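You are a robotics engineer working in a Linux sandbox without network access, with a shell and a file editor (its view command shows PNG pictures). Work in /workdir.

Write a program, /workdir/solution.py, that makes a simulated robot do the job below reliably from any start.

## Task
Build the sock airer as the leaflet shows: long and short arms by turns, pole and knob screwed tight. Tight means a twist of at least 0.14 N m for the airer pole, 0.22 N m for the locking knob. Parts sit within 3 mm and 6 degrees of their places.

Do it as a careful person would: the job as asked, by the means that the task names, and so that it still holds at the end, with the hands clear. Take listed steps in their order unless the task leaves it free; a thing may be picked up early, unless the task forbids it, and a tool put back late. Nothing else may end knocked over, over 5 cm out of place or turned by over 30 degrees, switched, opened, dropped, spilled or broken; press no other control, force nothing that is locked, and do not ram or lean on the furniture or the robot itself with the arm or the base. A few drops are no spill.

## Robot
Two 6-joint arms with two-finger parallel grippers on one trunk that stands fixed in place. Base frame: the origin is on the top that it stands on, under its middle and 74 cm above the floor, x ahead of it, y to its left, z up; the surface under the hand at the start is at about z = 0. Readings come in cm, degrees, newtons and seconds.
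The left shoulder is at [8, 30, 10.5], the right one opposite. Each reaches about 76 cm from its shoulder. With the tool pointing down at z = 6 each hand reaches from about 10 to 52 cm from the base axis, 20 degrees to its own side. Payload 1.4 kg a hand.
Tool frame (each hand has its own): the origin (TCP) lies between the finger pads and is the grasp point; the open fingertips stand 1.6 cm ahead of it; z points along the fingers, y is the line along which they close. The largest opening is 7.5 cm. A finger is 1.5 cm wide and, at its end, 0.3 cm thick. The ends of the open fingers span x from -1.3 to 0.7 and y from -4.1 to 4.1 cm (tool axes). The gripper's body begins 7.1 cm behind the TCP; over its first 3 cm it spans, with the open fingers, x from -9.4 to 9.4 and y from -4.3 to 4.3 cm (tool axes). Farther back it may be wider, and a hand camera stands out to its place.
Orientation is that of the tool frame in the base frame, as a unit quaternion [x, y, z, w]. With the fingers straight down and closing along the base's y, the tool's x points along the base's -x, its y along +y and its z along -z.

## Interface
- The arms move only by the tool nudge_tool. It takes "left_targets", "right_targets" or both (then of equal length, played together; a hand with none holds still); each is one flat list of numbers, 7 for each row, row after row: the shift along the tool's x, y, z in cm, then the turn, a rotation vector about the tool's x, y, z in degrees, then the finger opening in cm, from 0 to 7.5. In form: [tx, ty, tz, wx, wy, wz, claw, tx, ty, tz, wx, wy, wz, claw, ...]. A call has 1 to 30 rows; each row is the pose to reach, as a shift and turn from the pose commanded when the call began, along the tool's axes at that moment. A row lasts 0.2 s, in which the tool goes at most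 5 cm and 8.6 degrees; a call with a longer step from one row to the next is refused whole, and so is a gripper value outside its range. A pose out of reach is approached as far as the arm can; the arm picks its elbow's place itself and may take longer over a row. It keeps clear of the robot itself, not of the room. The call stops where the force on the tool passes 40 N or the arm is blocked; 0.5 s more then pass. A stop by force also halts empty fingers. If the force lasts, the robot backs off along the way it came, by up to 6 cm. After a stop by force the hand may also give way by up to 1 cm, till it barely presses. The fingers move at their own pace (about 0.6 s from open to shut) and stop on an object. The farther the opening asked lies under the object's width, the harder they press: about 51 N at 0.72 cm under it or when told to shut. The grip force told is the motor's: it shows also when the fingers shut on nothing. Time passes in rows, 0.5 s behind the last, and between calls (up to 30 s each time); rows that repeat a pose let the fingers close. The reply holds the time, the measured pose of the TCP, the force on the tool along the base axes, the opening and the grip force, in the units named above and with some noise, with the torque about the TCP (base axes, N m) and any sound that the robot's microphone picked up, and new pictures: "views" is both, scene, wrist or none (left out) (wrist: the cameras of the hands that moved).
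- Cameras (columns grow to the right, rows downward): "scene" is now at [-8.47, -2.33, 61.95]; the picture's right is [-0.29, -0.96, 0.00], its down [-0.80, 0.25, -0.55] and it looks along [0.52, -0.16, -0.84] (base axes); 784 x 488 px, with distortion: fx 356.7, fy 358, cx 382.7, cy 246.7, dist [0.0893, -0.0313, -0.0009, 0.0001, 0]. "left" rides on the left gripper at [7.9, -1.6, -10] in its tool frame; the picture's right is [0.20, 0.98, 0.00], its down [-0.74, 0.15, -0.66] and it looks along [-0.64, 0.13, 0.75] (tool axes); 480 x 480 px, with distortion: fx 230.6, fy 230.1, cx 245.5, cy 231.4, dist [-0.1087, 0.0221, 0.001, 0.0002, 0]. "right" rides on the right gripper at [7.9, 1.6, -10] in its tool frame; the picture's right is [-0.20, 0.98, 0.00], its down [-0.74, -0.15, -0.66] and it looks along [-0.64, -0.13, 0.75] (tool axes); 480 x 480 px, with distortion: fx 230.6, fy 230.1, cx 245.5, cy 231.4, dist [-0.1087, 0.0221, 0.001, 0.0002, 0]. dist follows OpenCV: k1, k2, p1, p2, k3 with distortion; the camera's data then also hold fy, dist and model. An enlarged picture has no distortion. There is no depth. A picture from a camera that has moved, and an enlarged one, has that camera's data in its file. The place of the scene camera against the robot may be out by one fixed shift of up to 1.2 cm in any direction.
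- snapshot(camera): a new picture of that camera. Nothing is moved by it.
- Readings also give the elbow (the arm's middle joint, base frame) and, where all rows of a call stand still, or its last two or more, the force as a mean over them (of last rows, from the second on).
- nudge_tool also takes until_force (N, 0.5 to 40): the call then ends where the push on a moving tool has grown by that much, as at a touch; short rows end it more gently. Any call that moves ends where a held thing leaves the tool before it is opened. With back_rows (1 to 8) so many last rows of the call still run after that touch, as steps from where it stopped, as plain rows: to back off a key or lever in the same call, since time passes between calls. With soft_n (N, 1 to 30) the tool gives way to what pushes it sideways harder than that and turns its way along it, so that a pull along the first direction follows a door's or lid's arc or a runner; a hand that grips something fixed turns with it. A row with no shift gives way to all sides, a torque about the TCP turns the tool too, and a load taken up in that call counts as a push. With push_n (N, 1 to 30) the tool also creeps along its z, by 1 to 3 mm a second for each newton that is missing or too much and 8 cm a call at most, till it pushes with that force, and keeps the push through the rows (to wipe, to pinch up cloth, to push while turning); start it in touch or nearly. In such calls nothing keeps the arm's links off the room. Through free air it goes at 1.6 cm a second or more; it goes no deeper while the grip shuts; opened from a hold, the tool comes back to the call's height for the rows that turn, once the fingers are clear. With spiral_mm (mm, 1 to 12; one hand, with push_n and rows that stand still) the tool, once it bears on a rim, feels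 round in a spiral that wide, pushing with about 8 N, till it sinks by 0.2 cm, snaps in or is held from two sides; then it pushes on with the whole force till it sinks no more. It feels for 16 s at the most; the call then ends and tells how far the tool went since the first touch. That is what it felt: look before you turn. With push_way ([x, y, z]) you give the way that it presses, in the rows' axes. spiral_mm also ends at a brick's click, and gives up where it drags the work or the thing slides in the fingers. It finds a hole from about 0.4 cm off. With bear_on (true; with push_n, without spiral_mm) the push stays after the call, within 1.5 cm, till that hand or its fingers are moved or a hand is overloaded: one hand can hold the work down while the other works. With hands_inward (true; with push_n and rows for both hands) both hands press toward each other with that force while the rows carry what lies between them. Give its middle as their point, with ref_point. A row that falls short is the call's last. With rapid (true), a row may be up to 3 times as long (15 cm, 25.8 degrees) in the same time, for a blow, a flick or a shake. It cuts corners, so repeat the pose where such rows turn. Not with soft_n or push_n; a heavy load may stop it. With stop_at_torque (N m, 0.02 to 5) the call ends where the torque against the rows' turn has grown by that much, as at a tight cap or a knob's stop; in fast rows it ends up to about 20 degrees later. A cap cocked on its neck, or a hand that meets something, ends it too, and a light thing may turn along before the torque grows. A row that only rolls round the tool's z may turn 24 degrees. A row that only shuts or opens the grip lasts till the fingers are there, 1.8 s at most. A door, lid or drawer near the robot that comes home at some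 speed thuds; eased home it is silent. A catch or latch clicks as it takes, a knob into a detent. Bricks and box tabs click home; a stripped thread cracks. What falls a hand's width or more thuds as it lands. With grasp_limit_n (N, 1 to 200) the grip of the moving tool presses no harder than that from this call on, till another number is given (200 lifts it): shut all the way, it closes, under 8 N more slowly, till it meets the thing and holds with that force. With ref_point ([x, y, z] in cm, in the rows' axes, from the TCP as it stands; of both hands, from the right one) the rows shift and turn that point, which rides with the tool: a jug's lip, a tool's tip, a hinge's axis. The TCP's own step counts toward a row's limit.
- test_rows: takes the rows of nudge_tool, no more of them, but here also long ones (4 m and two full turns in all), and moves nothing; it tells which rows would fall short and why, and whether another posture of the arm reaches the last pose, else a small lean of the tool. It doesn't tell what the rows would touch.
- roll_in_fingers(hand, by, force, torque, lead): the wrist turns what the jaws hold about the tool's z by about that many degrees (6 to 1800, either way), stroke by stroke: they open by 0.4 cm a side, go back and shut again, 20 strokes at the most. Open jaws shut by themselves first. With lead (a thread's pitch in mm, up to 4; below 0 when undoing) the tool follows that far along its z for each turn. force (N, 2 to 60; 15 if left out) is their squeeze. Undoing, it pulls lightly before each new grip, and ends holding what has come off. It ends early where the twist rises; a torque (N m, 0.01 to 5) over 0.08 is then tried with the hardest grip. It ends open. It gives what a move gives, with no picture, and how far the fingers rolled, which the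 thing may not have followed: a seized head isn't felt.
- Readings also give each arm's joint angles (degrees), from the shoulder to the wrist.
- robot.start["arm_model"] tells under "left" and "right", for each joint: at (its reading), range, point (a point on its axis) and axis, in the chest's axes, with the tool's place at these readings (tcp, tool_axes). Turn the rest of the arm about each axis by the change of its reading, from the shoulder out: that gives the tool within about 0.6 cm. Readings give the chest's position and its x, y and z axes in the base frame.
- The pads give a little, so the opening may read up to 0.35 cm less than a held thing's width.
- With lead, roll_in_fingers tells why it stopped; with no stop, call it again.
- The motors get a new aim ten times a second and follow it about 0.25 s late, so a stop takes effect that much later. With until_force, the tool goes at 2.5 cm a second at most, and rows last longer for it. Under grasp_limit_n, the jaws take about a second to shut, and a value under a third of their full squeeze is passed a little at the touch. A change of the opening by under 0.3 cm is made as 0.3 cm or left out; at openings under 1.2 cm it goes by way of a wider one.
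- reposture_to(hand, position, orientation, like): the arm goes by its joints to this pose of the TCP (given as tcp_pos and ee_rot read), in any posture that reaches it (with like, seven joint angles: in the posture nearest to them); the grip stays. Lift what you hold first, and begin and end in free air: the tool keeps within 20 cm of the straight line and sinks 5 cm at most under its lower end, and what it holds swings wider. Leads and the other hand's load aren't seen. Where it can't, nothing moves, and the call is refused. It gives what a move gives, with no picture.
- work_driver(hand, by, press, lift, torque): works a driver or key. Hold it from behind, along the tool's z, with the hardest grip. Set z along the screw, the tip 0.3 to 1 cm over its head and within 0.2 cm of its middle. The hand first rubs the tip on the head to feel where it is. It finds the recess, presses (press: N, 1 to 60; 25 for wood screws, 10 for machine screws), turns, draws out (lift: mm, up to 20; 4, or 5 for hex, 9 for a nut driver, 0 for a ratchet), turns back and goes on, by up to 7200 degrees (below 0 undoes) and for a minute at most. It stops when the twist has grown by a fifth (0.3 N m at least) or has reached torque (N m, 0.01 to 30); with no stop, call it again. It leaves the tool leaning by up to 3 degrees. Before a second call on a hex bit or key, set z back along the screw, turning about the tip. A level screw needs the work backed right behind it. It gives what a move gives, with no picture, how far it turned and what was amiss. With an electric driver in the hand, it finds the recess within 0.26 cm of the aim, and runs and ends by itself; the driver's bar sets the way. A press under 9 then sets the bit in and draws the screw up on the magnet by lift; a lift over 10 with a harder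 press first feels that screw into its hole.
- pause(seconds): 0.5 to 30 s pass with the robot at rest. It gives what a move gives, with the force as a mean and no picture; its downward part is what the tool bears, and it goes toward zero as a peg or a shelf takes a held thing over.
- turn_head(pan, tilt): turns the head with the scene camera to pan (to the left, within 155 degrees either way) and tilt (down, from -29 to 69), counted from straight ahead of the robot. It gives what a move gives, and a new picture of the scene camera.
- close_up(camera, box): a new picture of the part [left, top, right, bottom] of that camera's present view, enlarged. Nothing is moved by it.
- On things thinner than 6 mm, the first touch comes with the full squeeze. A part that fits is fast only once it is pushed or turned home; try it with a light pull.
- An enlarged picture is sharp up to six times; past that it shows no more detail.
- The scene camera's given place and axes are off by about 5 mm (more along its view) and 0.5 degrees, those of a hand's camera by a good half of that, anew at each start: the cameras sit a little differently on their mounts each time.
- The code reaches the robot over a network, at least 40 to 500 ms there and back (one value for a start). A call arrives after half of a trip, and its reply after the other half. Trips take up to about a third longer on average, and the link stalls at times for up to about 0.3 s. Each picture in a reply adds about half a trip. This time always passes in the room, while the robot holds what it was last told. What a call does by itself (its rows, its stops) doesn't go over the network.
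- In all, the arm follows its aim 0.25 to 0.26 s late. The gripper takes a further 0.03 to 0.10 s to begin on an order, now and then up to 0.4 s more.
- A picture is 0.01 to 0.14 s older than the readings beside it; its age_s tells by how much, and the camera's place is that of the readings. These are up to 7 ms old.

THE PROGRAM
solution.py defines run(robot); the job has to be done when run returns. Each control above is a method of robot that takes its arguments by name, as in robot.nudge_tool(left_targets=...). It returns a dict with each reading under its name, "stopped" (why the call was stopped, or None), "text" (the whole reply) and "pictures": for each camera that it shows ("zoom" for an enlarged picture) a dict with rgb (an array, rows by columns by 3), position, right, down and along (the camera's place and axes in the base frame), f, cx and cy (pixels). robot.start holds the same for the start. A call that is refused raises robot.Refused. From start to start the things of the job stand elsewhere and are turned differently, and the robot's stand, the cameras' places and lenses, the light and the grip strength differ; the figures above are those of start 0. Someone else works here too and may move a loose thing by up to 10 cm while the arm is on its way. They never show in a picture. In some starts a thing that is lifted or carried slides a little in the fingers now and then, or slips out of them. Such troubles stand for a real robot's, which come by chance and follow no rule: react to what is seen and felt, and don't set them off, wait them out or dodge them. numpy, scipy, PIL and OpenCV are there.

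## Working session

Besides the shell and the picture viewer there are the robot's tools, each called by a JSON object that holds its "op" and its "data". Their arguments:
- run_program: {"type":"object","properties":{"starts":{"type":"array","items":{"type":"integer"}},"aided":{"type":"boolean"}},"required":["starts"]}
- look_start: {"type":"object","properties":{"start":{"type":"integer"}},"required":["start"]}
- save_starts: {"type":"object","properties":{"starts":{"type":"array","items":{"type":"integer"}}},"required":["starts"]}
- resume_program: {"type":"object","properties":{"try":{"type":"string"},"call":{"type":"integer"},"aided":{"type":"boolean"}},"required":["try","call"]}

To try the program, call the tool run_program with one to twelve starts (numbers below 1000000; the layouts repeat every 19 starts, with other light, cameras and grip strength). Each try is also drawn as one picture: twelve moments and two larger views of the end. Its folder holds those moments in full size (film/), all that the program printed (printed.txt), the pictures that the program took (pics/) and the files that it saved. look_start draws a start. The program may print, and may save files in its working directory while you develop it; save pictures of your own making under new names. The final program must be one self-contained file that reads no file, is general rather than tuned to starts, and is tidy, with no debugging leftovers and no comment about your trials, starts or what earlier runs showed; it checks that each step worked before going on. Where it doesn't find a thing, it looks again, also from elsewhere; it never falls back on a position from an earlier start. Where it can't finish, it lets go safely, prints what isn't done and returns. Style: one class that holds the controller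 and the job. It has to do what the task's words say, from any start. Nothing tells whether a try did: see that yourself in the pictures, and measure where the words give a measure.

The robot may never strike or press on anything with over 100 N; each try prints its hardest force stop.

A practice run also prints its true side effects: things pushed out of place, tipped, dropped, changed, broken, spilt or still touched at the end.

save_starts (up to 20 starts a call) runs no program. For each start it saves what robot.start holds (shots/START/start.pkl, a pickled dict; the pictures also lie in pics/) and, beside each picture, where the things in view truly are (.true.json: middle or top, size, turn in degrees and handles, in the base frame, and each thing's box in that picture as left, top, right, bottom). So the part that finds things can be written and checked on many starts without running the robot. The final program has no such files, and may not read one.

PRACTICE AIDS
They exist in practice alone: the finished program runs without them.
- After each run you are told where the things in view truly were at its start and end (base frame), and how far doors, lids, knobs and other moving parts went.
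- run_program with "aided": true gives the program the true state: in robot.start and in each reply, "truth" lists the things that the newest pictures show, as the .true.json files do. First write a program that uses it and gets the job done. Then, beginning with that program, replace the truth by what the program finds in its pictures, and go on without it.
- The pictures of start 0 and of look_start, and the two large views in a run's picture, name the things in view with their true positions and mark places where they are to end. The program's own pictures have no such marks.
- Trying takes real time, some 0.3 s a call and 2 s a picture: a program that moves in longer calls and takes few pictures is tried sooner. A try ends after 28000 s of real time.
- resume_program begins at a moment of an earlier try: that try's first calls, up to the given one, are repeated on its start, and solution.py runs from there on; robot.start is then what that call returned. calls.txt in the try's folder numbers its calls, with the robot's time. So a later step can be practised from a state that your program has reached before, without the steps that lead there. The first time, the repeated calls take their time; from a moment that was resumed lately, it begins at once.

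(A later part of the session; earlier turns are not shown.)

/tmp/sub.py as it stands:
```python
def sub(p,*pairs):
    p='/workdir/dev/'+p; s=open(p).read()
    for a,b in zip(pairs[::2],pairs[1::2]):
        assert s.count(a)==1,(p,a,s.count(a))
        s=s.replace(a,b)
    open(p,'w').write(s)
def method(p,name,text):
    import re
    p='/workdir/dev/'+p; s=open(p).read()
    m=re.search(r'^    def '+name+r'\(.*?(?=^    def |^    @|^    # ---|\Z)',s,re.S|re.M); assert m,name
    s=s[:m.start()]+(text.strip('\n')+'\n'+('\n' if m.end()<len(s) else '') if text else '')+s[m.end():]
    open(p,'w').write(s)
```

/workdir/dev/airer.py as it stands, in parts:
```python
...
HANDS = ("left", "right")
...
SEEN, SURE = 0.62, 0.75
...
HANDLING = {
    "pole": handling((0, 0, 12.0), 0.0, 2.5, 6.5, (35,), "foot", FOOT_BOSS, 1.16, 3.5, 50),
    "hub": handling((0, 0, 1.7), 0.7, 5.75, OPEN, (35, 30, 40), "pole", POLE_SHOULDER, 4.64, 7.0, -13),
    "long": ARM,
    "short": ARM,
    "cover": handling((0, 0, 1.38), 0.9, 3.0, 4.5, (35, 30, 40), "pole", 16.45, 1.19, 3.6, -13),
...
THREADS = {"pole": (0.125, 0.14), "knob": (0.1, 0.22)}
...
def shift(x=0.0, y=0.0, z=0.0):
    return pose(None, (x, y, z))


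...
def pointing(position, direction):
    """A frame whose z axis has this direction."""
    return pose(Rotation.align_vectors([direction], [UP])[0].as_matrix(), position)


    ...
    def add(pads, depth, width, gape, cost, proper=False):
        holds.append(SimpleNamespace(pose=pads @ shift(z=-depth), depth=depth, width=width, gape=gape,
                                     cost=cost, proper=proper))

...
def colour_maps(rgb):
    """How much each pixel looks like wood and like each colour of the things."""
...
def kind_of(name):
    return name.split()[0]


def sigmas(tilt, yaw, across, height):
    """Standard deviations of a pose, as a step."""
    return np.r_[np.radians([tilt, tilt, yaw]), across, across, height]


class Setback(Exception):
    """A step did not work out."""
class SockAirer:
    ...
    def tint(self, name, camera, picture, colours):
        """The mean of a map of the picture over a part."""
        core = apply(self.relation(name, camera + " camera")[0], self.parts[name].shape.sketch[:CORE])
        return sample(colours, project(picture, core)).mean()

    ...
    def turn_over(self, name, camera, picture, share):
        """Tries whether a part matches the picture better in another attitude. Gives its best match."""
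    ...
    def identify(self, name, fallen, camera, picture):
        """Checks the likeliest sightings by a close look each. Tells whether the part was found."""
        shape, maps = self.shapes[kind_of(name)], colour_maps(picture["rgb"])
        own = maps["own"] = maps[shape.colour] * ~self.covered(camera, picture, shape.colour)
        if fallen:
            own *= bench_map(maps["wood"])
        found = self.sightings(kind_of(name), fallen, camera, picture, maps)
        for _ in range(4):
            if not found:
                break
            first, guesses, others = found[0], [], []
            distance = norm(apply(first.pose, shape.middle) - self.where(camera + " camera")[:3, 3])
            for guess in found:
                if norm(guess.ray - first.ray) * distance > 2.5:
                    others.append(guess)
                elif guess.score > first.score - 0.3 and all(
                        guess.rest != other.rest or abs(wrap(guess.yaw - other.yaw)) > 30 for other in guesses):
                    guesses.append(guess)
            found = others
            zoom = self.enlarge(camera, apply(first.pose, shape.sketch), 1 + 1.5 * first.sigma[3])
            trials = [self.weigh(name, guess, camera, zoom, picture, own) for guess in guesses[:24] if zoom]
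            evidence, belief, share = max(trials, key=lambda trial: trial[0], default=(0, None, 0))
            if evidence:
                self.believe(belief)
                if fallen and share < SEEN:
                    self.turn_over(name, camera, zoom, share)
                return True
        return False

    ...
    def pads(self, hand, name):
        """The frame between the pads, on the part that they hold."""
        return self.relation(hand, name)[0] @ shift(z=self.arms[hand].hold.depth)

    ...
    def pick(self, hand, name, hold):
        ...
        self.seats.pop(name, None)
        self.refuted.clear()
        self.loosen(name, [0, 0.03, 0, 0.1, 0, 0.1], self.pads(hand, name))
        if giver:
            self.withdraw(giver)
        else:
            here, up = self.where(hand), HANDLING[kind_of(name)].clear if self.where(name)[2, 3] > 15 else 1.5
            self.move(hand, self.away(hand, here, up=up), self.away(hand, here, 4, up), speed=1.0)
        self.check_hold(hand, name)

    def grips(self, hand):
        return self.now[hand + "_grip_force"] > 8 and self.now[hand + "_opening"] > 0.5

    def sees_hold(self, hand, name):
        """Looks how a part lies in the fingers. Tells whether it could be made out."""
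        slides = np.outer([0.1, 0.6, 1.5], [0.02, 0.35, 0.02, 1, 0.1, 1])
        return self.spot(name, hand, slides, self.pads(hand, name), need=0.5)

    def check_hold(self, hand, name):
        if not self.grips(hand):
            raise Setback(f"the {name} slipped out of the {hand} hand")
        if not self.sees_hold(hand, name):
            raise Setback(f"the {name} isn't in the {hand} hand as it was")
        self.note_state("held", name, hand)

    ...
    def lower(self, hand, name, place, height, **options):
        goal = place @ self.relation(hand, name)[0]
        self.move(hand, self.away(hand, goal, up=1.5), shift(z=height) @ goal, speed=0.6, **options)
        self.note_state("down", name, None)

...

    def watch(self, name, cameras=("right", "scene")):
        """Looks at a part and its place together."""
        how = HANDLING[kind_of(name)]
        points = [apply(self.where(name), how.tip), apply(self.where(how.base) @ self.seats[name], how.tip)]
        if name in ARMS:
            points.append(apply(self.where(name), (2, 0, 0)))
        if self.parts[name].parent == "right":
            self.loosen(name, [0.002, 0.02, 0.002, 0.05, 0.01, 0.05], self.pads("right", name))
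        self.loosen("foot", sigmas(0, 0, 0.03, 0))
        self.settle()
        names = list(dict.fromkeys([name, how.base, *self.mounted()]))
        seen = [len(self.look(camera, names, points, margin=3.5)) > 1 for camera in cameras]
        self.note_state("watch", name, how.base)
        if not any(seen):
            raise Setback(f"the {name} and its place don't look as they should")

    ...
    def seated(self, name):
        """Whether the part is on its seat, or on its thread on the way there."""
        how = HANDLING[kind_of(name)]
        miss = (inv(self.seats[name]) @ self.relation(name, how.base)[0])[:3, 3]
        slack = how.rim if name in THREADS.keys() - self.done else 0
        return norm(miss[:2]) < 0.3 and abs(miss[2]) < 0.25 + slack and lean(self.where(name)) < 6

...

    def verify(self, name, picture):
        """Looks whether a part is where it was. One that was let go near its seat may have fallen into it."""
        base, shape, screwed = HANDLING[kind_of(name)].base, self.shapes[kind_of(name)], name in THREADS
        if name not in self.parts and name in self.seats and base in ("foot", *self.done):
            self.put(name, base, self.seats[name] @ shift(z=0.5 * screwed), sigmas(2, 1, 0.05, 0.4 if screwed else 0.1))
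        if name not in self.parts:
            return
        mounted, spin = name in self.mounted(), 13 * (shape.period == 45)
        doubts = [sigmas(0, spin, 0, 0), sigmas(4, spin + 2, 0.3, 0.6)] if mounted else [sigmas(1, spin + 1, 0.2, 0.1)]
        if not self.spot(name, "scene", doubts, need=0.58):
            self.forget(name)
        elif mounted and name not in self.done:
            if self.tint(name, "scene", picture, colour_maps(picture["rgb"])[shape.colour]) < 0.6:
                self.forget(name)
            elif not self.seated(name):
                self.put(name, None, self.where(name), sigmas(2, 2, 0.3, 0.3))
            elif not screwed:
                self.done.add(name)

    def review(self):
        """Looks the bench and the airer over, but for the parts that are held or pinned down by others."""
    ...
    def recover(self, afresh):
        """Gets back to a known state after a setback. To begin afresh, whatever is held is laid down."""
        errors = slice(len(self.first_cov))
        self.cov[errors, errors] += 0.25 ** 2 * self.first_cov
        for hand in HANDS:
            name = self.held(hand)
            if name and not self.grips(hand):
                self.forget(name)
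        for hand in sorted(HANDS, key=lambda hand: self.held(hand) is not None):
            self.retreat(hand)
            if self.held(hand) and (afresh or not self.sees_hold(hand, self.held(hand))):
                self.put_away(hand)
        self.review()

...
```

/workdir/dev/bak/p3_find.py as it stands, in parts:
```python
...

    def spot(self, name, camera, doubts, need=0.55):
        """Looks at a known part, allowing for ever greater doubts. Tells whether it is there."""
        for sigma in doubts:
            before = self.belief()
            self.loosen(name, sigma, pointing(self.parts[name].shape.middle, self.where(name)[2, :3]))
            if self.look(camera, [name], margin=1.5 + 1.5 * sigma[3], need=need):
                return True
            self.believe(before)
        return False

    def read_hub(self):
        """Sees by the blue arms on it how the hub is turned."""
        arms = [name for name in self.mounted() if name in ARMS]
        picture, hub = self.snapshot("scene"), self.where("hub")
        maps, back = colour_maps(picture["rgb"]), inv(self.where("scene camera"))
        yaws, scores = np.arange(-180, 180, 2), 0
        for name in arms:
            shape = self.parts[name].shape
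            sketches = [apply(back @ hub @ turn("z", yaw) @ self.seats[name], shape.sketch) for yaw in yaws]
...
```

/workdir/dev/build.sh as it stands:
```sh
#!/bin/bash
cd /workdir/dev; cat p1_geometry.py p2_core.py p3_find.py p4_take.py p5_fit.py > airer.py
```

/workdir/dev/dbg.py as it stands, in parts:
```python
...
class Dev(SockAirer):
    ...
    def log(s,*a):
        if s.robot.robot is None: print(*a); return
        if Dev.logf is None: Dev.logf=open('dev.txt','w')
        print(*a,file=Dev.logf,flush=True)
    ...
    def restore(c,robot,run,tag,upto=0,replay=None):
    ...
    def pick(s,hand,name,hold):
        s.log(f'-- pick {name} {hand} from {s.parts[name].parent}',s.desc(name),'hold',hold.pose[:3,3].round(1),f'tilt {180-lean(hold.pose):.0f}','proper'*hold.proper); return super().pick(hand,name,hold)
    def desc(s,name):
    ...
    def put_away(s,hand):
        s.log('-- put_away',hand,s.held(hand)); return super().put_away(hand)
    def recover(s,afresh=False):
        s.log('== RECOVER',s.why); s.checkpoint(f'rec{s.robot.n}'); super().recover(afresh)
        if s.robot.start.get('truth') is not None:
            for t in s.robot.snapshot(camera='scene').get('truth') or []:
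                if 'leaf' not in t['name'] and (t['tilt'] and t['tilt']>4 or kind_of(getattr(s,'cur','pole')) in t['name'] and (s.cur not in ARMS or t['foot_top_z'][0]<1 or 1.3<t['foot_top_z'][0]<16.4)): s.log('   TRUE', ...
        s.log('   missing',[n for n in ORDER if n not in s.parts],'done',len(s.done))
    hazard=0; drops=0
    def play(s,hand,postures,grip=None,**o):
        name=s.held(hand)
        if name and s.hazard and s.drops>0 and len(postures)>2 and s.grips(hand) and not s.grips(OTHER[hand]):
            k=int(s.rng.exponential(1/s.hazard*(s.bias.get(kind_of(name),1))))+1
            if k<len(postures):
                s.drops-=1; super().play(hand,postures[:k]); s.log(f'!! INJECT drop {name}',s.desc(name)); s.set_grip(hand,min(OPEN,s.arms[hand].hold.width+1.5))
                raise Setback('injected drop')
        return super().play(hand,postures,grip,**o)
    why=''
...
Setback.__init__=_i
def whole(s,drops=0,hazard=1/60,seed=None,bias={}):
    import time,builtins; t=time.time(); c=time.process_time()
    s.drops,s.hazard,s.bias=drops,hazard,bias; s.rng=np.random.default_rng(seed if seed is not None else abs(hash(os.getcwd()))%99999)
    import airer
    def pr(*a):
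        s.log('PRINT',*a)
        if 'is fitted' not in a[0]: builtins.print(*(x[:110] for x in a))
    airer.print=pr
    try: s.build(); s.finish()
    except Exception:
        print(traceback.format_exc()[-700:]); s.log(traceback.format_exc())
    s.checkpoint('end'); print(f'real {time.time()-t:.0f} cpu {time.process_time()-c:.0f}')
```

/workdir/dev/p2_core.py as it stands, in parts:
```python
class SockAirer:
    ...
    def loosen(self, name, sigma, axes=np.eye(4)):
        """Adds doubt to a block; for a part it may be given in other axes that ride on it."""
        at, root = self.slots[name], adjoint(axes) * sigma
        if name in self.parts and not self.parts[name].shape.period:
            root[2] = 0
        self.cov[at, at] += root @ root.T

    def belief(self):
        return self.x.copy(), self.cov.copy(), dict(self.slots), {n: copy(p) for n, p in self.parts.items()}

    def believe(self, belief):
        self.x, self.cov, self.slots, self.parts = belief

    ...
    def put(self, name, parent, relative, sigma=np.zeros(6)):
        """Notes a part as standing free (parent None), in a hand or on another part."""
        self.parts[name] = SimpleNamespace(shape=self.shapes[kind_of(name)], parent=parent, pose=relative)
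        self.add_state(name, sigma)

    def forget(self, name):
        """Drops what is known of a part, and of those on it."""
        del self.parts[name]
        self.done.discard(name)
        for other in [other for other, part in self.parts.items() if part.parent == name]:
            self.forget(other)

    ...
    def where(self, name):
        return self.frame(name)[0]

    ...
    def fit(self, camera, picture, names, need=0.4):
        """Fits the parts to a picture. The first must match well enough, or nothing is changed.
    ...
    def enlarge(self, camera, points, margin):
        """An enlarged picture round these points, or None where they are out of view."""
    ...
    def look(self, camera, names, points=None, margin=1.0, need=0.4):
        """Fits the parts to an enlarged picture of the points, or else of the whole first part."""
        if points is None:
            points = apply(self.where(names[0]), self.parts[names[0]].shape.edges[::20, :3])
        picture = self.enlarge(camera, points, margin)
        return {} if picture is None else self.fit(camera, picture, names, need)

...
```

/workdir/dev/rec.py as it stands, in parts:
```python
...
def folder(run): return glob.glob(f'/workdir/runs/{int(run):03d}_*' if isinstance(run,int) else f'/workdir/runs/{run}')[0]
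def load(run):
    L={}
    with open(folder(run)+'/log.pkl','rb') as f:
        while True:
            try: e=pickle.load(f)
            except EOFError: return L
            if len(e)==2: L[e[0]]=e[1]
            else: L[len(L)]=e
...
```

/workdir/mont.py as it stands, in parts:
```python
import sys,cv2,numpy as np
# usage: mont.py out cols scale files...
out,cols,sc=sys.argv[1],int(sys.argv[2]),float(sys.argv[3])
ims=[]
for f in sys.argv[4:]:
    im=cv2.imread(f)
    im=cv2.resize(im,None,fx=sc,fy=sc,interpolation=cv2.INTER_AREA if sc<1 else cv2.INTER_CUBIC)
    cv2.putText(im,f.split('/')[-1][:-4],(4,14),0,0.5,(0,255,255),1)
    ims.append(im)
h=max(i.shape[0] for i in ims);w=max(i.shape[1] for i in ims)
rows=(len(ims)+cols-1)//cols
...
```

```bash
cd /workdir/runs; for s in 153 155 156 158 159; do echo "=== $s"; grep -E "^(!!|== RECOVER|== checkpoint rec)" 027_start$s/dev.txt | head -8 | cut -c1-130; done; sed -n '340,345p' 027_start153/calls.txt | cut -c1-100; cat /workdir/dev/sol_dev.py
```

```text
=== 153
!! INJECT drop short 4 mid [ 35.9 -40.9  16.8] lean 8 low 14.4 x [0.96 0.25 0.09]
== RECOVER injected drop
== checkpoint rec343 call 343 t=596.6
!! INJECT drop short 4 mid [38.7 -8.  25.4] lean 129 low 21.7 x [ 0.01 -0.91 -0.42]
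== RECOVER injected drop
== checkpoint rec379 call 379 t=656.5
== RECOVER the short 4 can't be got into the right hold
== checkpoint rec470 call 470 t=850.8
=== 155
!! INJECT drop hub mid [42.6 12.9  9.2] lean 1 low 7.6 x [ 1.    0.03 -0.01]
== RECOVER injected drop
== checkpoint rec122 call 122 t=249.7
!! INJECT drop hub mid [39.1 13.6  2.4] lean 0 low 0.8 x [ 0.96  0.27 -0.01]
== RECOVER injected drop
== checkpoint rec153 call 153 t=308.7
== RECOVER the long 1 isn't in the right hand as it was
== checkpoint rec419 call 419 t=799.2
=== 156
!! INJECT drop short 1 mid [ 34.9 -38.4  17. ] lean 14 low 14.1 x [0.96 0.22 0.19]
== RECOVER injected drop
== checkpoint rec297 call 297 t=468.3
== RECOVER neither hand can take the short 1
== checkpoint rec318 call 318 t=475.7
== RECOVER neither hand can take the short 1
== checkpoint rec336 call 336 t=496.4
!! INJECT drop short 1 mid [42.8 -5.6 26.2] lean 89 low 23.8 x [-0.58 -0.73 -0.36]
=== 158
!! INJECT drop pole mid [ 44.1 -32.3  16.6] lean 3 low 7.1 x [ 0.57  0.82 -0.06]
== RECOVER injected drop
== checkpoint rec29 call 29 t=44.9
== RECOVER neither hand can take the pole
== checkpoint rec50 call 50 t=52.5
== RECOVER neither hand can take the pole
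== checkpoint rec68 call 68 t=63.0
== RECOVER neither hand can take the pole
=== 159
!! INJECT drop pole mid [ 35.8 -19.8  16.4] lean 2 low 6.9 x [-0.1   0.99 -0.03]
== RECOVER injected drop
== checkpoint rec31 call 31 t=48.8
== RECOVER the pole doesn't stand as it was set down
== checkpoint rec71 call 71 t=98.8
!! INJECT drop pole mid [ 45.5 -30.    6.4] lean 88 low 4.9 x [-0.02 -0.03 -1.  ]
== RECOVER injected drop
== checkpoint rec102 call 102 t=138.8
340 591.0 s nudge_tool
341 591.4 s close_up
342 595.3 s nudge_tool
343 596.6 s nudge_tool
344 597.6 s nudge_tool
345 598.6 s nudge_tool
import sys; sys.path.insert(0,'/workdir/dev')
from dbg import *
def run(robot): whole(Dev(Rec(robot)))
```

```bash
cd /workdir/dev; cat >> dbg.py <<'EOF'
def resume(robot,cases,more=1,**k):
    """cases: (run, tag); the one whose time matches is taken"""
    ts=[abs(pickle.load(open(rec.folder(r)+f'/ck_{t.replace(" ","")}.pkl','rb'))[1]['now']['time_s']-robot.start['time_s']) for r,t in cases]
    r,t=cases[int(np.argmin(ts))]; s=Dev.restore(robot,r,t); s.robot.start=robot.start; print(r,t,min(ts))
    s.__dict__.pop('rng',None); goal=len(s.done)+more; mount=s.mount; first=[t.startswith('rec')]
    class Enough(BaseException): pass
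    def m(name):
        if first[0]: first[0]=False; raise Setback('resumed')
        if len(s.done)>=goal: raise Enough
        return mount(name)
    type(s).mount_=type(s).mount
    class D2(Dev):
        def mount(self,name): return m(name)
    s.__class__=D2
    try: whole(s,**k)
    except Enough: print('enough',sorted(s.done))
EOF
python - <<'EOF'
import sys; sys.path.insert(0,'/tmp')
from sub import *
sub('dbg.py','''            k=int(s.rng.exponential(1/s.hazard*(s.bias.get(kind_of(name),1))))+1
''','''            k=int(s.rng.exponential(1/s.hazard*(s.bias.get(kind_of(name),1))))+1
            if len(postures)>11 and s.fresh:
                s.fresh=False
                if s.rng.uniform()<s.early/s.bias.get(kind_of(name),1): k=int(s.rng.integers(4,11))
''','''    hazard=0; drops=0''','''    hazard=0; drops=0; early=0; fresh=False''',
'''        s.log(f'-- pick {name}''','''        s.fresh=s.parts[name].parent is None
        s.log(f'-- pick {name}''',
'def whole(s,drops=0,hazard=1/60,seed=None,bias={}):','def whole(s,drops=0,hazard=1/60,seed=None,bias={},early=0):',
's.drops,s.hazard,s.bias=drops,hazard,bias;','s.drops,s.hazard,s.bias,s.early=drops,hazard,bias,early;')
EOF
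cat > ../solution.py <<'EOF'
import sys; sys.path.insert(0,'/workdir/dev')
from dbg import *
def run(robot): resume(robot,[('027_start153','rec379'),('027_start155','rec153'),('027_start156','rec297'),('027_start158','rec29'),('027_start159','rec31')],more=1)
EOF
```

```text
(no output)
```

{"op": "resume_program", "data": {"try": "027_start158", "call": 29, "aided": true}}

```text
start 158: the program ran to its end; ended at 313 s after 149 calls; force stops 0; side effects: none; picture: runs/028_start158/film.png
truly, at the start (base frame, cm): airer hub middle [41.7, 25.7, 1.6], turned -17.0 degrees; long airer arm middle [29.4, 17.6, 3.0], turned 0.0 degrees; long airer arm middle [29.4, 13.2, 3.0], turned 0.0 degrees; long airer arm middle [29.4, 8.8, 3.0], turned 0.0 degrees; long airer arm middle [29.4, 4.4, 3.0], turned 0.0 degrees; short airer arm middle [27.6, -40.4, 3.0], turned 0.0 degrees; short airer arm middle [27.6, -44.8, 3.0], turned 0.0 degrees; short airer arm middle [27.6, -49.2, 3.0], turned 0.0 degrees; short airer arm middle [27.6, -53.6, 3.0], turned 0.0 degrees; hub cover middle [18.7, -1.7, 0.7], turned 68.0 degrees; airer pole middle [47.5, -55.5, 10.4], turned -90.0 degrees; locking knob middle [47.5, -44.4, 2.6], turned 70.0 degrees; airer foot middle [33.0, -18.0, 2.3], turned -90.0 degrees
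truly, at the end (base frame, cm): airer hub middle [41.7, 25.7, 1.6], turned -17.0 degrees; long airer arm middle [29.4, 17.6, 3.0], turned 0.0 degrees; long airer arm middle [29.4, 13.2, 3.0], turned 0.0 degrees; long airer arm middle [29.4, 8.8, 3.0], turned 0.0 degrees; long airer arm middle [29.4, 4.4, 3.0], turned 0.0 degrees; short airer arm middle [27.4, -40.4, 3.0], turned 0.0 degrees; short airer arm middle [27.2, -44.8, 3.0], turned 0.0 degrees; short airer arm middle [27.6, -49.2, 3.0], turned 0.0 degrees; short airer arm middle [27.6, -53.6, 3.0], turned 0.0 degrees; hub cover middle [18.7, -1.7, 0.7], turned 68.0 degrees; airer pole middle [33.0, -18.0, 12.8], turned 24.0 degrees; locking knob middle [47.5, -44.4, 2.6], turned 70.0 degrees; airer foot middle [33.0, -18.0, 2.3], turned -90.0 degrees; leaflet middle [58.0, -13.7, 13.3], turned -89.0 degrees
027_start158 rec29 0.0
Setback: resumed.
The pole took a twist of 0.32 N m.
enough ['pole']
```

{"op": "resume_program", "data": {"try": "027_start159", "call": 31, "aided": true}}

```text
start 159: the program ran to its end; ended at 1545 s after 943 calls; force stops 0; side effects: none; picture: runs/029_start159/film.png
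truly, at the start (base frame, cm): airer hub middle [42.4, -3.1, 1.6], turned -71.0 degrees; long airer arm middle [29.4, 17.6, 3.0], turned 0.0 degrees; long airer arm middle [29.4, 13.2, 3.0], turned 0.0 degrees; long airer arm middle [29.4, 8.8, 3.0], turned 0.0 degrees; long airer arm middle [29.4, 4.4, 3.0], turned 0.0 degrees; short airer arm middle [27.6, -40.4, 3.0], turned 0.0 degrees; short airer arm middle [27.6, -44.8, 3.0], turned 0.0 degrees; short airer arm middle [27.6, -49.2, 3.0], turned 0.0 degrees; short airer arm middle [27.6, -53.6, 3.0], turned 0.0 degrees; hub cover middle [47.7, 13.5, 0.7], turned 171.0 degrees; airer pole middle [47.5, -55.5, 10.4], turned -90.0 degrees; locking knob middle [46.6, -35.0, 1.6], turned 37.0 degrees; airer foot middle [33.0, -18.0, 2.3], turned -90.0 degrees
truly, at the end (base frame, cm): airer hub middle [42.4, -3.1, 1.6], turned -71.0 degrees; long airer arm middle [29.4, 17.6, 3.0], turned 0.0 degrees; long airer arm middle [29.4, 13.2, 3.0], turned 0.0 degrees; long airer arm middle [29.4, 8.8, 3.0], turned 0.0 degrees; long airer arm middle [29.4, 4.4, 3.0], turned 0.0 degrees; short airer arm middle [27.6, -40.4, 3.0], turned 0.0 degrees; short airer arm middle [27.6, -44.8, 3.0], turned 0.0 degrees; short airer arm middle [27.6, -49.2, 3.0], turned 0.0 degrees; short airer arm middle [27.6, -53.6, 3.0], turned 0.0 degrees; hub cover middle [47.7, 13.5, 0.7], turned 171.0 degrees; airer pole middle [30.3, -19.3, 13.0], turned 46.0 degrees; locking knob middle [46.6, -35.0, 1.6], turned 37.0 degrees
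027_start159 rec31 0.0
Setback: resumed.
Setback: the pole and its place don't look as they should.
Setback: the pole is nowhere to be seen.
Setback: the pole is nowhere to be seen.
Setback: the pole is nowhere to be seen.
Setback: the pole is nowhere to be seen.
Setback: the pole is nowhere to be seen.
Setback: the pole is nowhere to be seen.
Setback: the pole is nowhere to be seen.
Setback: the pole is nowhere to be seen.
Not fitted: pole, hub, long 1, long 2, long 3, long 4, short 1, short 2, short 3, short 4, cover, knob.
real 2358 cpu 983
```

```bash
cd /workdir/runs/029_start159; head -75 dev.txt | cut -c1-170
```

```text
PRINT Setback: resumed.
== RECOVER resumed
== checkpoint rec31 call 31 t=48.8
[36] fit scene x6.0 foot:0.95 sur 0.3
[38] fit scene x5.9 pole:0.16 sur 0.5
[39] fit scene x5.6 pole:0.23 sur 1.2
[40] fit scene x6.0 hub:0.94 sur 0.8
[41] fit scene x5.6 long1:0.99 sur 0.2
[42] fit scene x5.8 long2:0.99 sur 0.1
[43] fit scene x5.7 long3:0.97 sur 0.1
[44] fit scene x5.9 long4:0.99 sur 0.2
[45] fit scene x6.0 short1:0.96 sur 0.1
[46] fit scene x6.1 short2:0.95 sur 0.4
[47] fit scene x6.1 short3:0.97 sur 0.3
[48] fit scene x6.1 short4:0.96 sur 0.2
[49] fit scene x6.0 cover:0.94 sur 0.4
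[50] fit scene x6.0 knob:0.99 sur 0.4
[52] fit scene x6.0 pole:101.18 sur 3.0
-- identify pole scene: mid [ 41.1 -31.1   1.3] lean 90 low -0.0 x [-0.    0.01 -1.  ]
   TRUE airer pole [40.0, -31.3, 1.7] 18.0 98 [-1.2, 4.6]
   missing [] done 0
== checkpoint pole call 53 t=59.7
-- pick pole right from None mid [ 41.1 -31.1   1.3] lean 90 low -0.0 x [-0.    0.01 -1.  ] hold [-0.8  0.   8.8] tilt 70 
[56] fit right x1.7 pole:0.85 sur 2.8
[58] fit right x1.4 pole:0.75 sur 6.8
[59] fit right x1.3 pole:0.99 sur 1.8
[61] at pole right dev [-0.05  0.13  0.03] [-0.3 -0.1 -0.3] sd 0.16 F[-1.2, 0.7, 1.5] Tz 0.0 o4.1 g0.2 
[62] shut pole right dev [-0.02  0.01  0.1 ] [-0.1  0.1 -0.2] sd 0.16 F[3.1, -1.5, 0.1] Tz 0.05 o2.42 g34.3 
[64] fit right x1.2 pole:0.89 sur 1.9
[64] held pole right dev [-0.13  0.04  0.09] [-0.1 -0.6 -0.2] sd 0.12 F[-2.7, 2.0, -2.6] Tz -0.03 o2.42 g35.1 
[66] fit right x1.2 pole:0.97 sur 2.2
[66] held pole right dev [-0.13  0.06  0.05] [-0.1 -0.7 -0.2] sd 0.12 F[2.3, -1.3, 2.7] Tz 0.04 o2.42 g35.1 
[67] down pole at [ 46.23 -26.01   0.24] sd 0.70 F[0.1, -0.2, 2.5] Tz 0.01 o2.41 g35.0 
[70] fit right x1.5 pole:0.93 sur 5.3
-- stand right pole True
-- pick pole right from None mid [ 46.3 -26.8   9.4] lean 0 low -0.0 x [ 1.   0.1 -0. ] hold [ 0.  0. 12.] tilt 35 proper
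[73] fit right x1.9 pole:0.88 sur 7.1
[75] fit right x1.5 pole:0.72 sur 3.3
[76] fit right x1.3 pole:0.84 sur 0.4
[77] at pole right dev [-0.05 -0.05  0.01] [-0.1  0.2 -0. ] sd 0.12 F[-0.6, -1.9, 3.0] Tz 0.09 o6.51 g0.0 
[78] shut pole right dev [ 0.1  -0.01  0.18] [-0.   0.3  0.3] sd 0.12 F[3.6, -0.5, 1.8] Tz 0.0 o2.39 g37.2 
[80] fit right x1.2 pole:0.98 sur 1.6
[80] held pole right dev [0.11 0.08 0.14] [ 0.5 -0.1 -0.1] sd 0.10 F[0.7, 0.2, -2.6] Tz -0.03 o2.39 g37.5 
[82] fit right x1.2 pole:0.93 sur 1.1
[82] held pole right dev [0.07 0.07 0.18] [ 0.4  0.3 -0. ] sd 0.10 F[5.0, -0.3, 1.9] Tz -0.06 o2.39 g37.9 
[83] fit right x3.4 pole:0.91 foot:0.60 sur 2.4
[83] watch pole off [-0.18  0.36  3.54] [-0.3 -0.1 -0.1] sd 0.06 F[5.0, -0.3, 1.9] Tz -0.06 o2.39 g37.9 
[85] fit right x3.4 pole:0.79 foot:0.64 sur 2.4
[86] fit scene x6.0 pole:0.25 foot:0.94 sur 1.5
[86] watch pole off [-0.12  0.29  1.82] [0.2 0.3 0.2] sd 0.05 F[-1.0, -1.4, 0.0] Tz -0.03 o2.39 g37.4 
[94] crept pole off [ 0.03 -0.    1.16] [-0.1  0.  -0.1] sd 0.06 F[3.6, -0.1, 1.4] Tz 0.04 o2.39 g37.2 
[96] fit right x3.6 pole:0.80 foot:0.69 sur 1.3
[97] fit scene x6.0 pole:0.44 foot:0.95 sur 2.6
[97] watch pole off [-0.12  0.09  0.95] [ 0.2  1.  -0.2] sd 0.02 F[2.8, 0.1, 4.6] Tz -0.05 o2.39 g37.1 
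[98] stroke 0.03 pole off [-0.   -0.    0.92] [  -0.    0. -100.] sd 0.05 F[-2.4, -2.5, 1.5] Tz 0.03 o2.39 g37.3 
[100] fit right x3.4 pole:0.24 foot:0.09 sur 4.9
[100] watch pole off [-0.   -0.    0.92] [  -0.    0. -100.] sd 0.11 F[0.8, 1.8, 3.3] Tz 0.02 o3.69 g0.3 
PRINT Setback: the pole and its place don't look as they should.
== RECOVER the pole and its place don't look as they should
== checkpoint rec100 call 100 t=134.5
[104] fit scene x6.0 foot:0.92 sur 0.3
[106] fit scene x5.9 pole:0.17 sur 2.7
[107] fit scene x5.5 pole:0.25 sur 2.3
[108] fit scene x6.1 hub:0.94 sur 0.5
[109] fit scene x5.6 long1:0.99 sur 0.1
[110] fit scene x5.9 long2:0.98 sur 0.1
[111] fit scene x5.7 long3:0.96 sur 0.1
[112] fit scene x5.9 long4:0.99 sur 0.1
[113] fit scene x6.0 short1:0.96 sur 0.1
[114] fit scene x6.1 short2:0.96 sur 0.3
[115] fit scene x6.1 short3:0.97 sur 0.2
[116] fit scene x6.1 short4:0.97 sur 0.2
[117] fit scene x6.0 cover:0.92 sur 0.3
[118] fit scene x6.0 knob:0.99 sur 0.2
-- identify pole scene: None
```

```bash
cd /workdir/runs/029_start159; python /workdir/dev/mont.py /tmp/m.png 4 0.7 ov/0052*.jpg ov/0083.jpg ov/0085.jpg ov/0086.jpg ov/0096.jpg ov/0097.jpg ov/0100.jpg ov/0104.jpg ov/0106.jpg 2>&1 | tail -1 || ls /tmp/mont.py /workdir/mont.py; grep TRUE dev.txt | head
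```

```text
python3.13: can't open file '/workdir/dev/mont.py': [Errno 2] No such file or directory
   TRUE airer pole [40.0, -31.3, 1.7] 18.0 98 [-1.2, 4.6]
   TRUE airer pole [30.3, -19.3, 13.0] 46.0 19 [3.5, 22.4]
   TRUE airer pole [30.3, -19.3, 13.0] 46.0 19 [3.5, 22.4]
   TRUE airer pole [30.3, -19.3, 13.0] 46.0 19 [3.5, 22.4]
   TRUE airer pole [30.3, -19.3, 13.0] 46.0 19 [3.5, 22.4]
   TRUE airer pole [30.3, -19.3, 13.0] 46.0 19 [3.5, 22.4]
   TRUE airer pole [30.3, -19.3, 13.0] 46.0 19 [3.5, 22.4]
   TRUE airer pole [30.3, -19.3, 13.0] 46.0 19 [3.5, 22.4]
   TRUE airer pole [30.3, -19.3, 13.0] 46.0 19 [3.5, 22.4]
```

```bash
cd /workdir/runs/029_start159; ls /workdir/*.py /workdir/*.md; python /workdir/mont.py /tmp/m.png 3 0.7 ov/0052*.jpg ov/0083.jpg ov/0085.jpg ov/0086.jpg ov/0096.jpg ov/0097.jpg ov/0100.jpg ov/0104.jpg ov/0106.jpg 2>&1 | tail -1
```

```text
/workdir/mont.py
/workdir/solution.py
```

View /tmp/m.png

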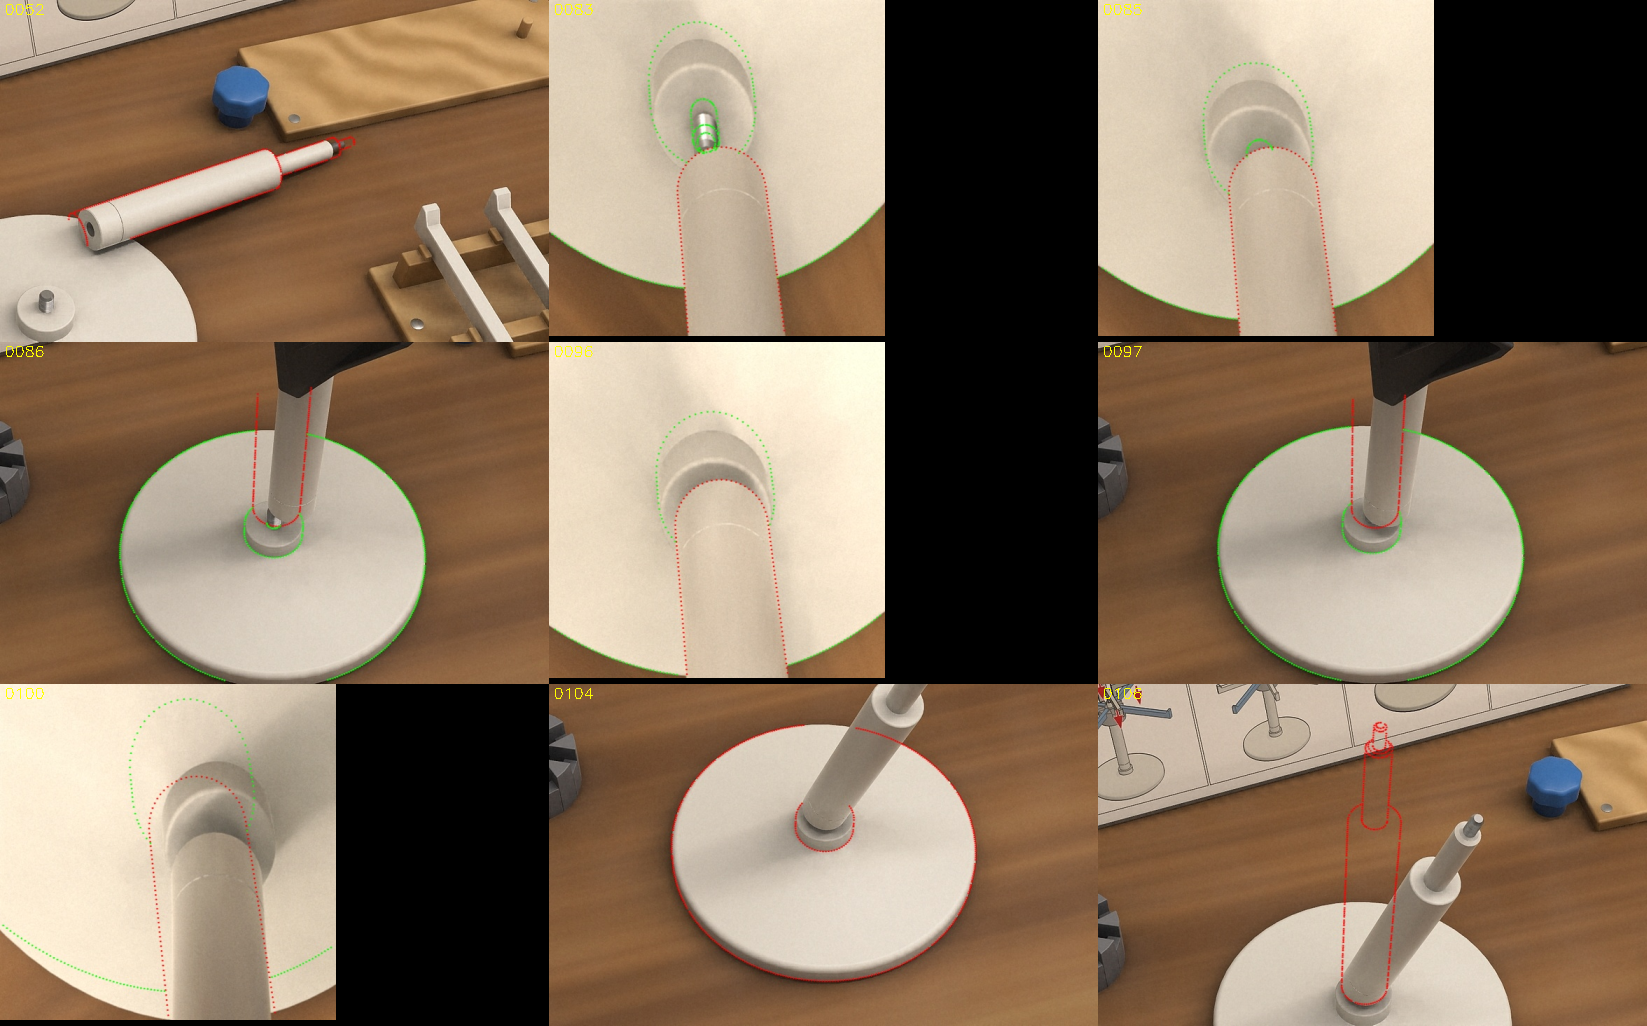

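```bash
cd /workdir/runs; cat > /tmp/st.py <<'EOF'
import re,glob,collections,numpy as np,sys
D=collections.defaultdict(list); S=collections.defaultdict(list)
for f in glob.glob(sys.argv[1]+'/dev.txt'):
    L=open(f).read().split('\n')
    for i,l in enumerate(L):
        m=re.match(r'\[\d+\] watch (\w+)',l)
        if not m: continue
        for j in (1,2):
            g=re.match(r'\[\d+\] fit (\w+) x\S+ (.*) sur (\S+)',L[i-j])
            if not g: break
            sh=[float(x.split(':')[1]) for x in g[2].split()]
            D[m[1],g[1]].append(min(sh[0],max(sh[1:],default=0))); S[m[1],g[1]].append(float(g[3]))
for k in sorted(D): print(k,len(D[k]),np.percentile(D[k],[1,5,25,50]).round(2),'sur',np.percentile(S[k],[50,95,99]).round(1))
EOF
python /tmp/st.py '02[37]_*'
```

```text
('cover', 'right') 92 [0.7  0.73 0.77 0.8 ] sur [4.6 6.  6.3]
('cover', 'scene') 74 [0.67 0.72 0.77 0.79] sur [5.7 7.2 8.1]
('hub', 'right') 112 [0.67 0.69 0.73 0.78] sur [1.4 2.4 2.9]
('hub', 'scene') 90 [0.76 0.78 0.84 0.88] sur [1.4 2.8 3.4]
('knob', 'right') 144 [0.85 0.88 0.93 0.95] sur [5.  6.9 7.7]
('knob', 'scene') 54 [0.85 0.86 0.9  0.95] sur [ 6.6 12.1 13.5]
('long', 'right') 446 [0.   0.67 0.84 0.87] sur [3.1 4.8 5.5]
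('long', 'scene') 358 [0.54 0.68 0.84 0.88] sur [3.7 5.4 6.5]
('pole', 'right') 168 [0.13 0.76 0.86 0.89] sur [1.7 3.6 5.1]
('pole', 'scene') 73 [0.66 0.69 0.81 0.9 ] sur [1.5 3.1 3.9]
('short', 'right') 416 [0.68 0.8  0.86 0.89] sur [4.5 6.  6.4]
('short', 'scene') 335 [0.6  0.72 0.82 0.87] sur [4.9 6.6 7.8]
```

```bash
cd /workdir/dev; python - <<'EOF'
import sys; sys.path.insert(0,'/tmp')
from sub import *
sub('p2_core.py','''    def belief(self):''','''    def mistrust(self):
        """Puts the calibration in doubt again, as a wrong fit may have spoilt it."""
        errors = slice(len(self.first_cov))
        self.cov[errors, errors] += 0.3 ** 2 * self.first_cov

    def belief(self):''')
sub('p5_fit.py','''        errors = slice(len(self.first_cov))
        self.cov[errors, errors] += 0.25 ** 2 * self.first_cov
''','''        self.mistrust()
''','''    def watch(self, name, cameras''','''    def agreement(self, camera, picture, names):
        """Fits the parts to a picture. Tells how well the first one and its surroundings match."""
        shares = list(self.fit(camera, picture, names).values()) if picture else []
        return min(shares[0], max(shares[1:])) if len(shares) > 1 else 0

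    def watch(self, name, cameras''','''        seen = [len(self.look(camera, names, points, margin=3.5)) > 1 for camera in cameras]
''','''        views, before = [(camera, self.enlarge(camera, points, 3.5), names) for camera in cameras], self.belief()
        seen = [self.agreement(*view) for view in views]
        if min(seen) < SEEN:
            first = self.belief()
            self.believe(before)
            self.mistrust()
            again = [self.agreement(*view) for view in views]
            if sum(again) > sum(seen) + 0.12:
                seen = again
            else:
                self.believe(first)
''','''        doubts = [sigmas(0, spin, 0, 0), sigmas(4, spin + 2, 0.3, 0.6)] if mounted else [sigmas(1, spin + 1, 0.2, 0.1)]
        if not self.spot(name, "scene", doubts, need=0.58):
''','''        doubts = [sigmas(0, spin, 0, 0), sigmas(4, spin + 2, 0.3, 0.6), sigmas(12, spin + 2, 0.4, 0.8)]
        if not self.spot(name, "scene", *((doubts, np.eye(4)) if mounted else ([sigmas(1, spin + 1, 0.2, 0.1)],)), need=0.58):
''')
method('p5_fit.py','verify','''
    def verify(self, name, picture):
        """Looks whether a part is where it was. One that was let go near its seat may have fallen into it."""
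        base, shape, screwed = HANDLING[kind_of(name)].base, self.shapes[kind_of(name)], name in THREADS
        if name not in self.parts and name in self.seats and base in ("foot", *self.done):
            self.put(name, base, self.seats[name] @ shift(z=0.5 * screwed), sigmas(2, 1, 0.05, 0.4 if screwed else 0.1))
        if name not in self.parts:
            return
        mounted, spin = name in self.mounted(), 13 * (shape.period == 45)
        doubts = [sigmas(0, spin, 0, 0), sigmas(4, spin + 2, 0.3, 0.6), sigmas(12, spin + 2, 0.4, 0.8)]
        if not self.spot(name, "scene", doubts if mounted else [sigmas(1, spin + 1, 0.2, 0.1)], need=0.58):
            self.forget(name)
        elif mounted and name not in self.done:
            if self.tint(name, "scene", picture, colour_maps(picture["rgb"])[shape.colour]) < 0.6:
                self.forget(name)
            elif not self.seated(name):
                self.put(name, None, self.where(name), sigmas(2, 2, 0.3, 0.3))
            elif not screwed:
                self.done.add(name)
''')
method('p3_find.py','spot','''
    def spot(self, name, camera, doubts, need=0.55):
        """Looks at a known part, allowing for ever greater doubts till it matches well. Tells whether it is there.
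        The doubts are in the axes of the pads that hold it, of its seat, or of the bench."""
        part, best, belief = self.parts[name], 0, self.belief()
        axes = np.eye(4) if part.parent else pointing(part.shape.middle, self.where(name)[2, :3])
        for sigma in doubts:
            before = self.belief()
            self.loosen(name, sigma, self.pads(part.parent, name) if part.parent in HANDS else axes)
            shares = self.look(camera, [name], margin=1.5 + 1.5 * sigma[3] + 9 * sigma[0], need=max(need, best + 0.06))
            if shares:
                best, belief = shares[name], self.belief()
            self.believe(before)
            if best > 0.8:
                break
        self.believe(belief)
        return best > 0
''')
sub('p4_take.py','slides, self.pads(hand, name), need=0.5)','slides, need=0.5)',
'''                self.check_hold(hand, name)
                self.lower(hand, name, place, -0.15)
                self.put(name, None, place, sigmas(0.05, 3, 0.4, 0.02))
''','''                self.check_hold(hand, name)
                self.look("scene", [name], need=SEEN)
                self.lower(hand, name, place, -0.15)
                self.put(name, None, place, sigmas(0.05, 3, 0.7, 0.02))
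''')
sub('p3_find.py','''                if fallen and share < SEEN:
                    self.turn_over(name, camera, zoom, share)
''','''                if fallen:
                    self.turn_over(name, camera, zoom, share)
                    self.loosen(name, sigmas(3, 3, 0.3, 0.3), shift(*shape.middle))
''')
EOF
./build.sh; grep -n "self.spot(" airer.py
```

```text
1368:        if self.spot(name, hand, [np.zeros(6), sigmas(2, 4, 1.0, 0.5)], need=SEEN):
1432:        return self.spot(name, hand, slides, need=0.5)
1490:                if not self.spot(name, hand, [np.zeros(6)], need=0.5):
1854:        if not self.spot(name, "scene", doubts if mounted else [sigmas(1, spin + 1, 0.2, 0.1)], need=0.58):
1869:        if not self.spot("foot", "scene", [sigmas(0, 0, 0.2, 0), sigmas(0, 0, 5, 0)]):
```

```bash
cd /workdir/dev; cat > ../solution.py <<'EOF'
import sys; sys.path.insert(0,'/workdir/dev')
from dbg import *
def run(robot): resume(robot,[('027_start153','rec379'),('027_start155','rec153'),('027_start156','rec297'),('029_start159','rec100'),('027_start159','rec31')],more=1)
EOF
python - <<'EOF'
import sys; sys.path.insert(0,'/tmp')
from sub import *
sub('dbg.py','''        if len(s.done)>=goal: raise Enough
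''','''        if len(s.done)>=goal or s.robot.n>n0+calls: raise Enough
''','def resume(robot,cases,more=1,**k):','def resume(robot,cases,more=1,calls=400,**k):',"goal=len(s.done)+more;","goal=len(s.done)+more; n0=s.robot.n;")
EOF
head -c 600 /workdir/runs/029_start159/calls.txt | head -3; sed -n '98,101p' /workdir/runs/029_start159/calls.txt
```

```text
1 1.9 s nudge_tool
2 6.2 s nudge_tool
3 7.4 s turn_head
98 133.4 s nudge_tool
99 134.5 s nudge_tool
100 134.6 s close_up
101 135.9 s nudge_tool
```

{"op": "resume_program", "data": {"try": "027_start159", "call": 31, "aided": true}}

```text
start 159: the program ran to its end; ended at 327 s after 154 calls; force stops 0; side effects: none; picture: runs/030_start159/film.png
truly, at the start (base frame, cm): airer hub middle [42.4, -3.1, 1.6], turned -71.0 degrees; long airer arm middle [29.4, 17.6, 3.0], turned 0.0 degrees; long airer arm middle [29.4, 13.2, 3.0], turned 0.0 degrees; long airer arm middle [29.4, 8.8, 3.0], turned 0.0 degrees; long airer arm middle [29.4, 4.4, 3.0], turned 0.0 degrees; short airer arm middle [27.6, -40.4, 3.0], turned 0.0 degrees; short airer arm middle [27.6, -44.8, 3.0], turned 0.0 degrees; short airer arm middle [27.6, -49.2, 3.0], turned 0.0 degrees; short airer arm middle [27.6, -53.6, 3.0], turned 0.0 degrees; hub cover middle [47.7, 13.5, 0.7], turned 171.0 degrees; airer pole middle [47.5, -55.5, 10.4], turned -90.0 degrees; locking knob middle [46.6, -35.0, 1.6], turned 37.0 degrees; airer foot middle [33.0, -18.0, 2.3], turned -90.0 degrees
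truly, at the end (base frame, cm): airer hub middle [42.4, -3.1, 1.6], turned -71.0 degrees; long airer arm middle [29.4, 17.6, 3.0], turned 0.0 degrees; long airer arm middle [29.4, 13.2, 3.0], turned 0.0 degrees; long airer arm middle [29.4, 8.8, 3.0], turned 0.0 degrees; long airer arm middle [29.4, 4.4, 3.0], turned 0.0 degrees; short airer arm middle [27.6, -40.4, 3.0], turned 0.0 degrees; short airer arm middle [27.6, -44.8, 3.0], turned 0.0 degrees; short airer arm middle [27.6, -49.2, 3.0], turned 0.0 degrees; short airer arm middle [27.6, -53.6, 3.0], turned 0.0 degrees; hub cover middle [47.7, 13.5, 0.7], turned 171.0 degrees; airer pole middle [33.0, -18.0, 12.8], turned 127.0 degrees; locking knob middle [46.6, -35.0, 1.6], turned 37.0 degrees; airer foot middle [33.0, -18.0, 2.3], turned -90.0 degrees; leaflet middle [63.5, -23.2, 13.3], turned -85.0 degrees
027_start159 rec31 0.0
Setback: resumed.
The pole took a twist of 0.27 N m.
enough ['pole']
```

{"op": "resume_program", "data": {"try": "029_start159", "call": 100, "aided": true}}

```text
start 159: the program ran to its end; ended at 679 s after 342 calls; force stops 0; side effects: none; picture: runs/031_start159/film.png
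truly, at the start (base frame, cm): airer hub middle [42.4, -3.1, 1.6], turned -71.0 degrees; long airer arm middle [29.4, 17.6, 3.0], turned 0.0 degrees; long airer arm middle [29.4, 13.2, 3.0], turned 0.0 degrees; long airer arm middle [29.4, 8.8, 3.0], turned 0.0 degrees; long airer arm middle [29.4, 4.4, 3.0], turned 0.0 degrees; short airer arm middle [27.6, -40.4, 3.0], turned 0.0 degrees; short airer arm middle [27.6, -44.8, 3.0], turned 0.0 degrees; short airer arm middle [27.6, -49.2, 3.0], turned 0.0 degrees; short airer arm middle [27.6, -53.6, 3.0], turned 0.0 degrees; hub cover middle [47.7, 13.5, 0.7], turned 171.0 degrees; airer pole middle [47.5, -55.5, 10.4], turned -90.0 degrees; locking knob middle [46.6, -35.0, 1.6], turned 37.0 degrees; airer foot middle [33.0, -18.0, 2.3], turned -90.0 degrees
truly, at the end (base frame, cm): airer hub middle [42.4, -3.1, 1.6], turned -71.0 degrees; long airer arm middle [29.4, 17.6, 3.0], turned 0.0 degrees; long airer arm middle [29.4, 13.2, 3.0], turned 0.0 degrees; long airer arm middle [29.4, 8.8, 3.0], turned 0.0 degrees; long airer arm middle [29.4, 4.4, 3.0], turned 0.0 degrees; short airer arm middle [27.6, -40.4, 3.0], turned 0.0 degrees; short airer arm middle [27.6, -44.8, 3.0], turned 0.0 degrees; short airer arm middle [27.6, -49.2, 3.0], turned 0.0 degrees; short airer arm middle [27.6, -53.6, 3.0], turned 0.0 degrees; hub cover middle [47.7, 13.5, 0.7], turned 171.0 degrees; airer pole middle [33.0, -18.0, 12.8], turned -8.0 degrees; locking knob middle [46.6, -35.0, 1.6], turned 37.0 degrees; airer foot middle [33.0, -18.0, 2.3], turned -90.0 degrees; leaflet middle [63.5, -23.2, 13.3], turned -85.0 degrees
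029_start159 rec100 0.09999999999999432
Setback: resumed.
Setback: the pole is nowhere to be seen.
Setback: the pole is nowhere to be seen.
The pole took a twist of 0.29 N m.
enough ['pole']
```

{"op": "resume_program", "data": {"try": "027_start153", "call": 379, "aided": true}}

```text
start 153: the program ran to its end; ended at 790 s after 75 calls; force stops 0; side effects: none; picture: runs/032_start153/film.png
truly, at the start (base frame, cm): airer hub middle [32.0, 27.7, 1.6], turned 15.0 degrees; long airer arm middle [29.4, 17.6, 3.0], turned 0.0 degrees; long airer arm middle [29.4, 13.2, 3.0], turned 0.0 degrees; long airer arm middle [29.4, 8.8, 3.0], turned 0.0 degrees; long airer arm middle [29.4, 4.4, 3.0], turned 0.0 degrees; short airer arm middle [27.6, -40.4, 3.0], turned 0.0 degrees; short airer arm middle [27.6, -44.8, 3.0], turned 0.0 degrees; short airer arm middle [27.6, -49.2, 3.0], turned 0.0 degrees; short airer arm middle [27.6, -53.6, 3.0], turned 0.0 degrees; hub cover middle [53.0, 1.6, 0.7], turned 59.0 degrees; airer pole middle [47.5, -55.5, 10.4], turned -90.0 degrees; locking knob middle [43.0, -31.9, 1.6], turned 154.0 degrees; airer foot middle [33.0, -18.0, 2.3], turned -90.0 degrees; leaflet middle [63.4, -27.7, 13.3], turned -85.0 degrees
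truly, at the end (base frame, cm): airer hub middle [33.0, -18.1, 18.0], turned 101.0 degrees; long airer arm middle [24.8, -19.7, 18.4], turned -169.0 degrees; long airer arm middle [31.4, -9.8, 18.4], turned 101.0 degrees; long airer arm middle [41.3, -16.5, 18.4], turned 11.0 degrees; long airer arm middle [34.6, -26.3, 18.4], turned -79.0 degrees; short airer arm middle [29.3, -23.6, 18.5], turned -124.0 degrees; short airer arm middle [38.5, -21.8, 18.5], turned -34.0 degrees; short airer arm middle [27.6, -49.2, 3.0], turned 0.0 degrees; short airer arm middle [27.6, -53.6, 3.0], turned 0.0 degrees; hub cover middle [53.0, 1.6, 0.7], turned 59.0 degrees; airer pole middle [33.0, -18.0, 12.8], turned 4.0 degrees; locking knob middle [43.0, -31.9, 1.6], turned 154.0 degrees; airer foot middle [33.0, -18.0, 2.3], turned -90.0 degrees; leaflet middle [63.4, -27.7, 13.3], turned -85.0 degrees
027_start153 rec379 0.0
Setback: resumed.
enough ['hub', 'long 1', 'long 2', 'long 3', 'long 4', 'pole', 'short 1', 'short 4']
```

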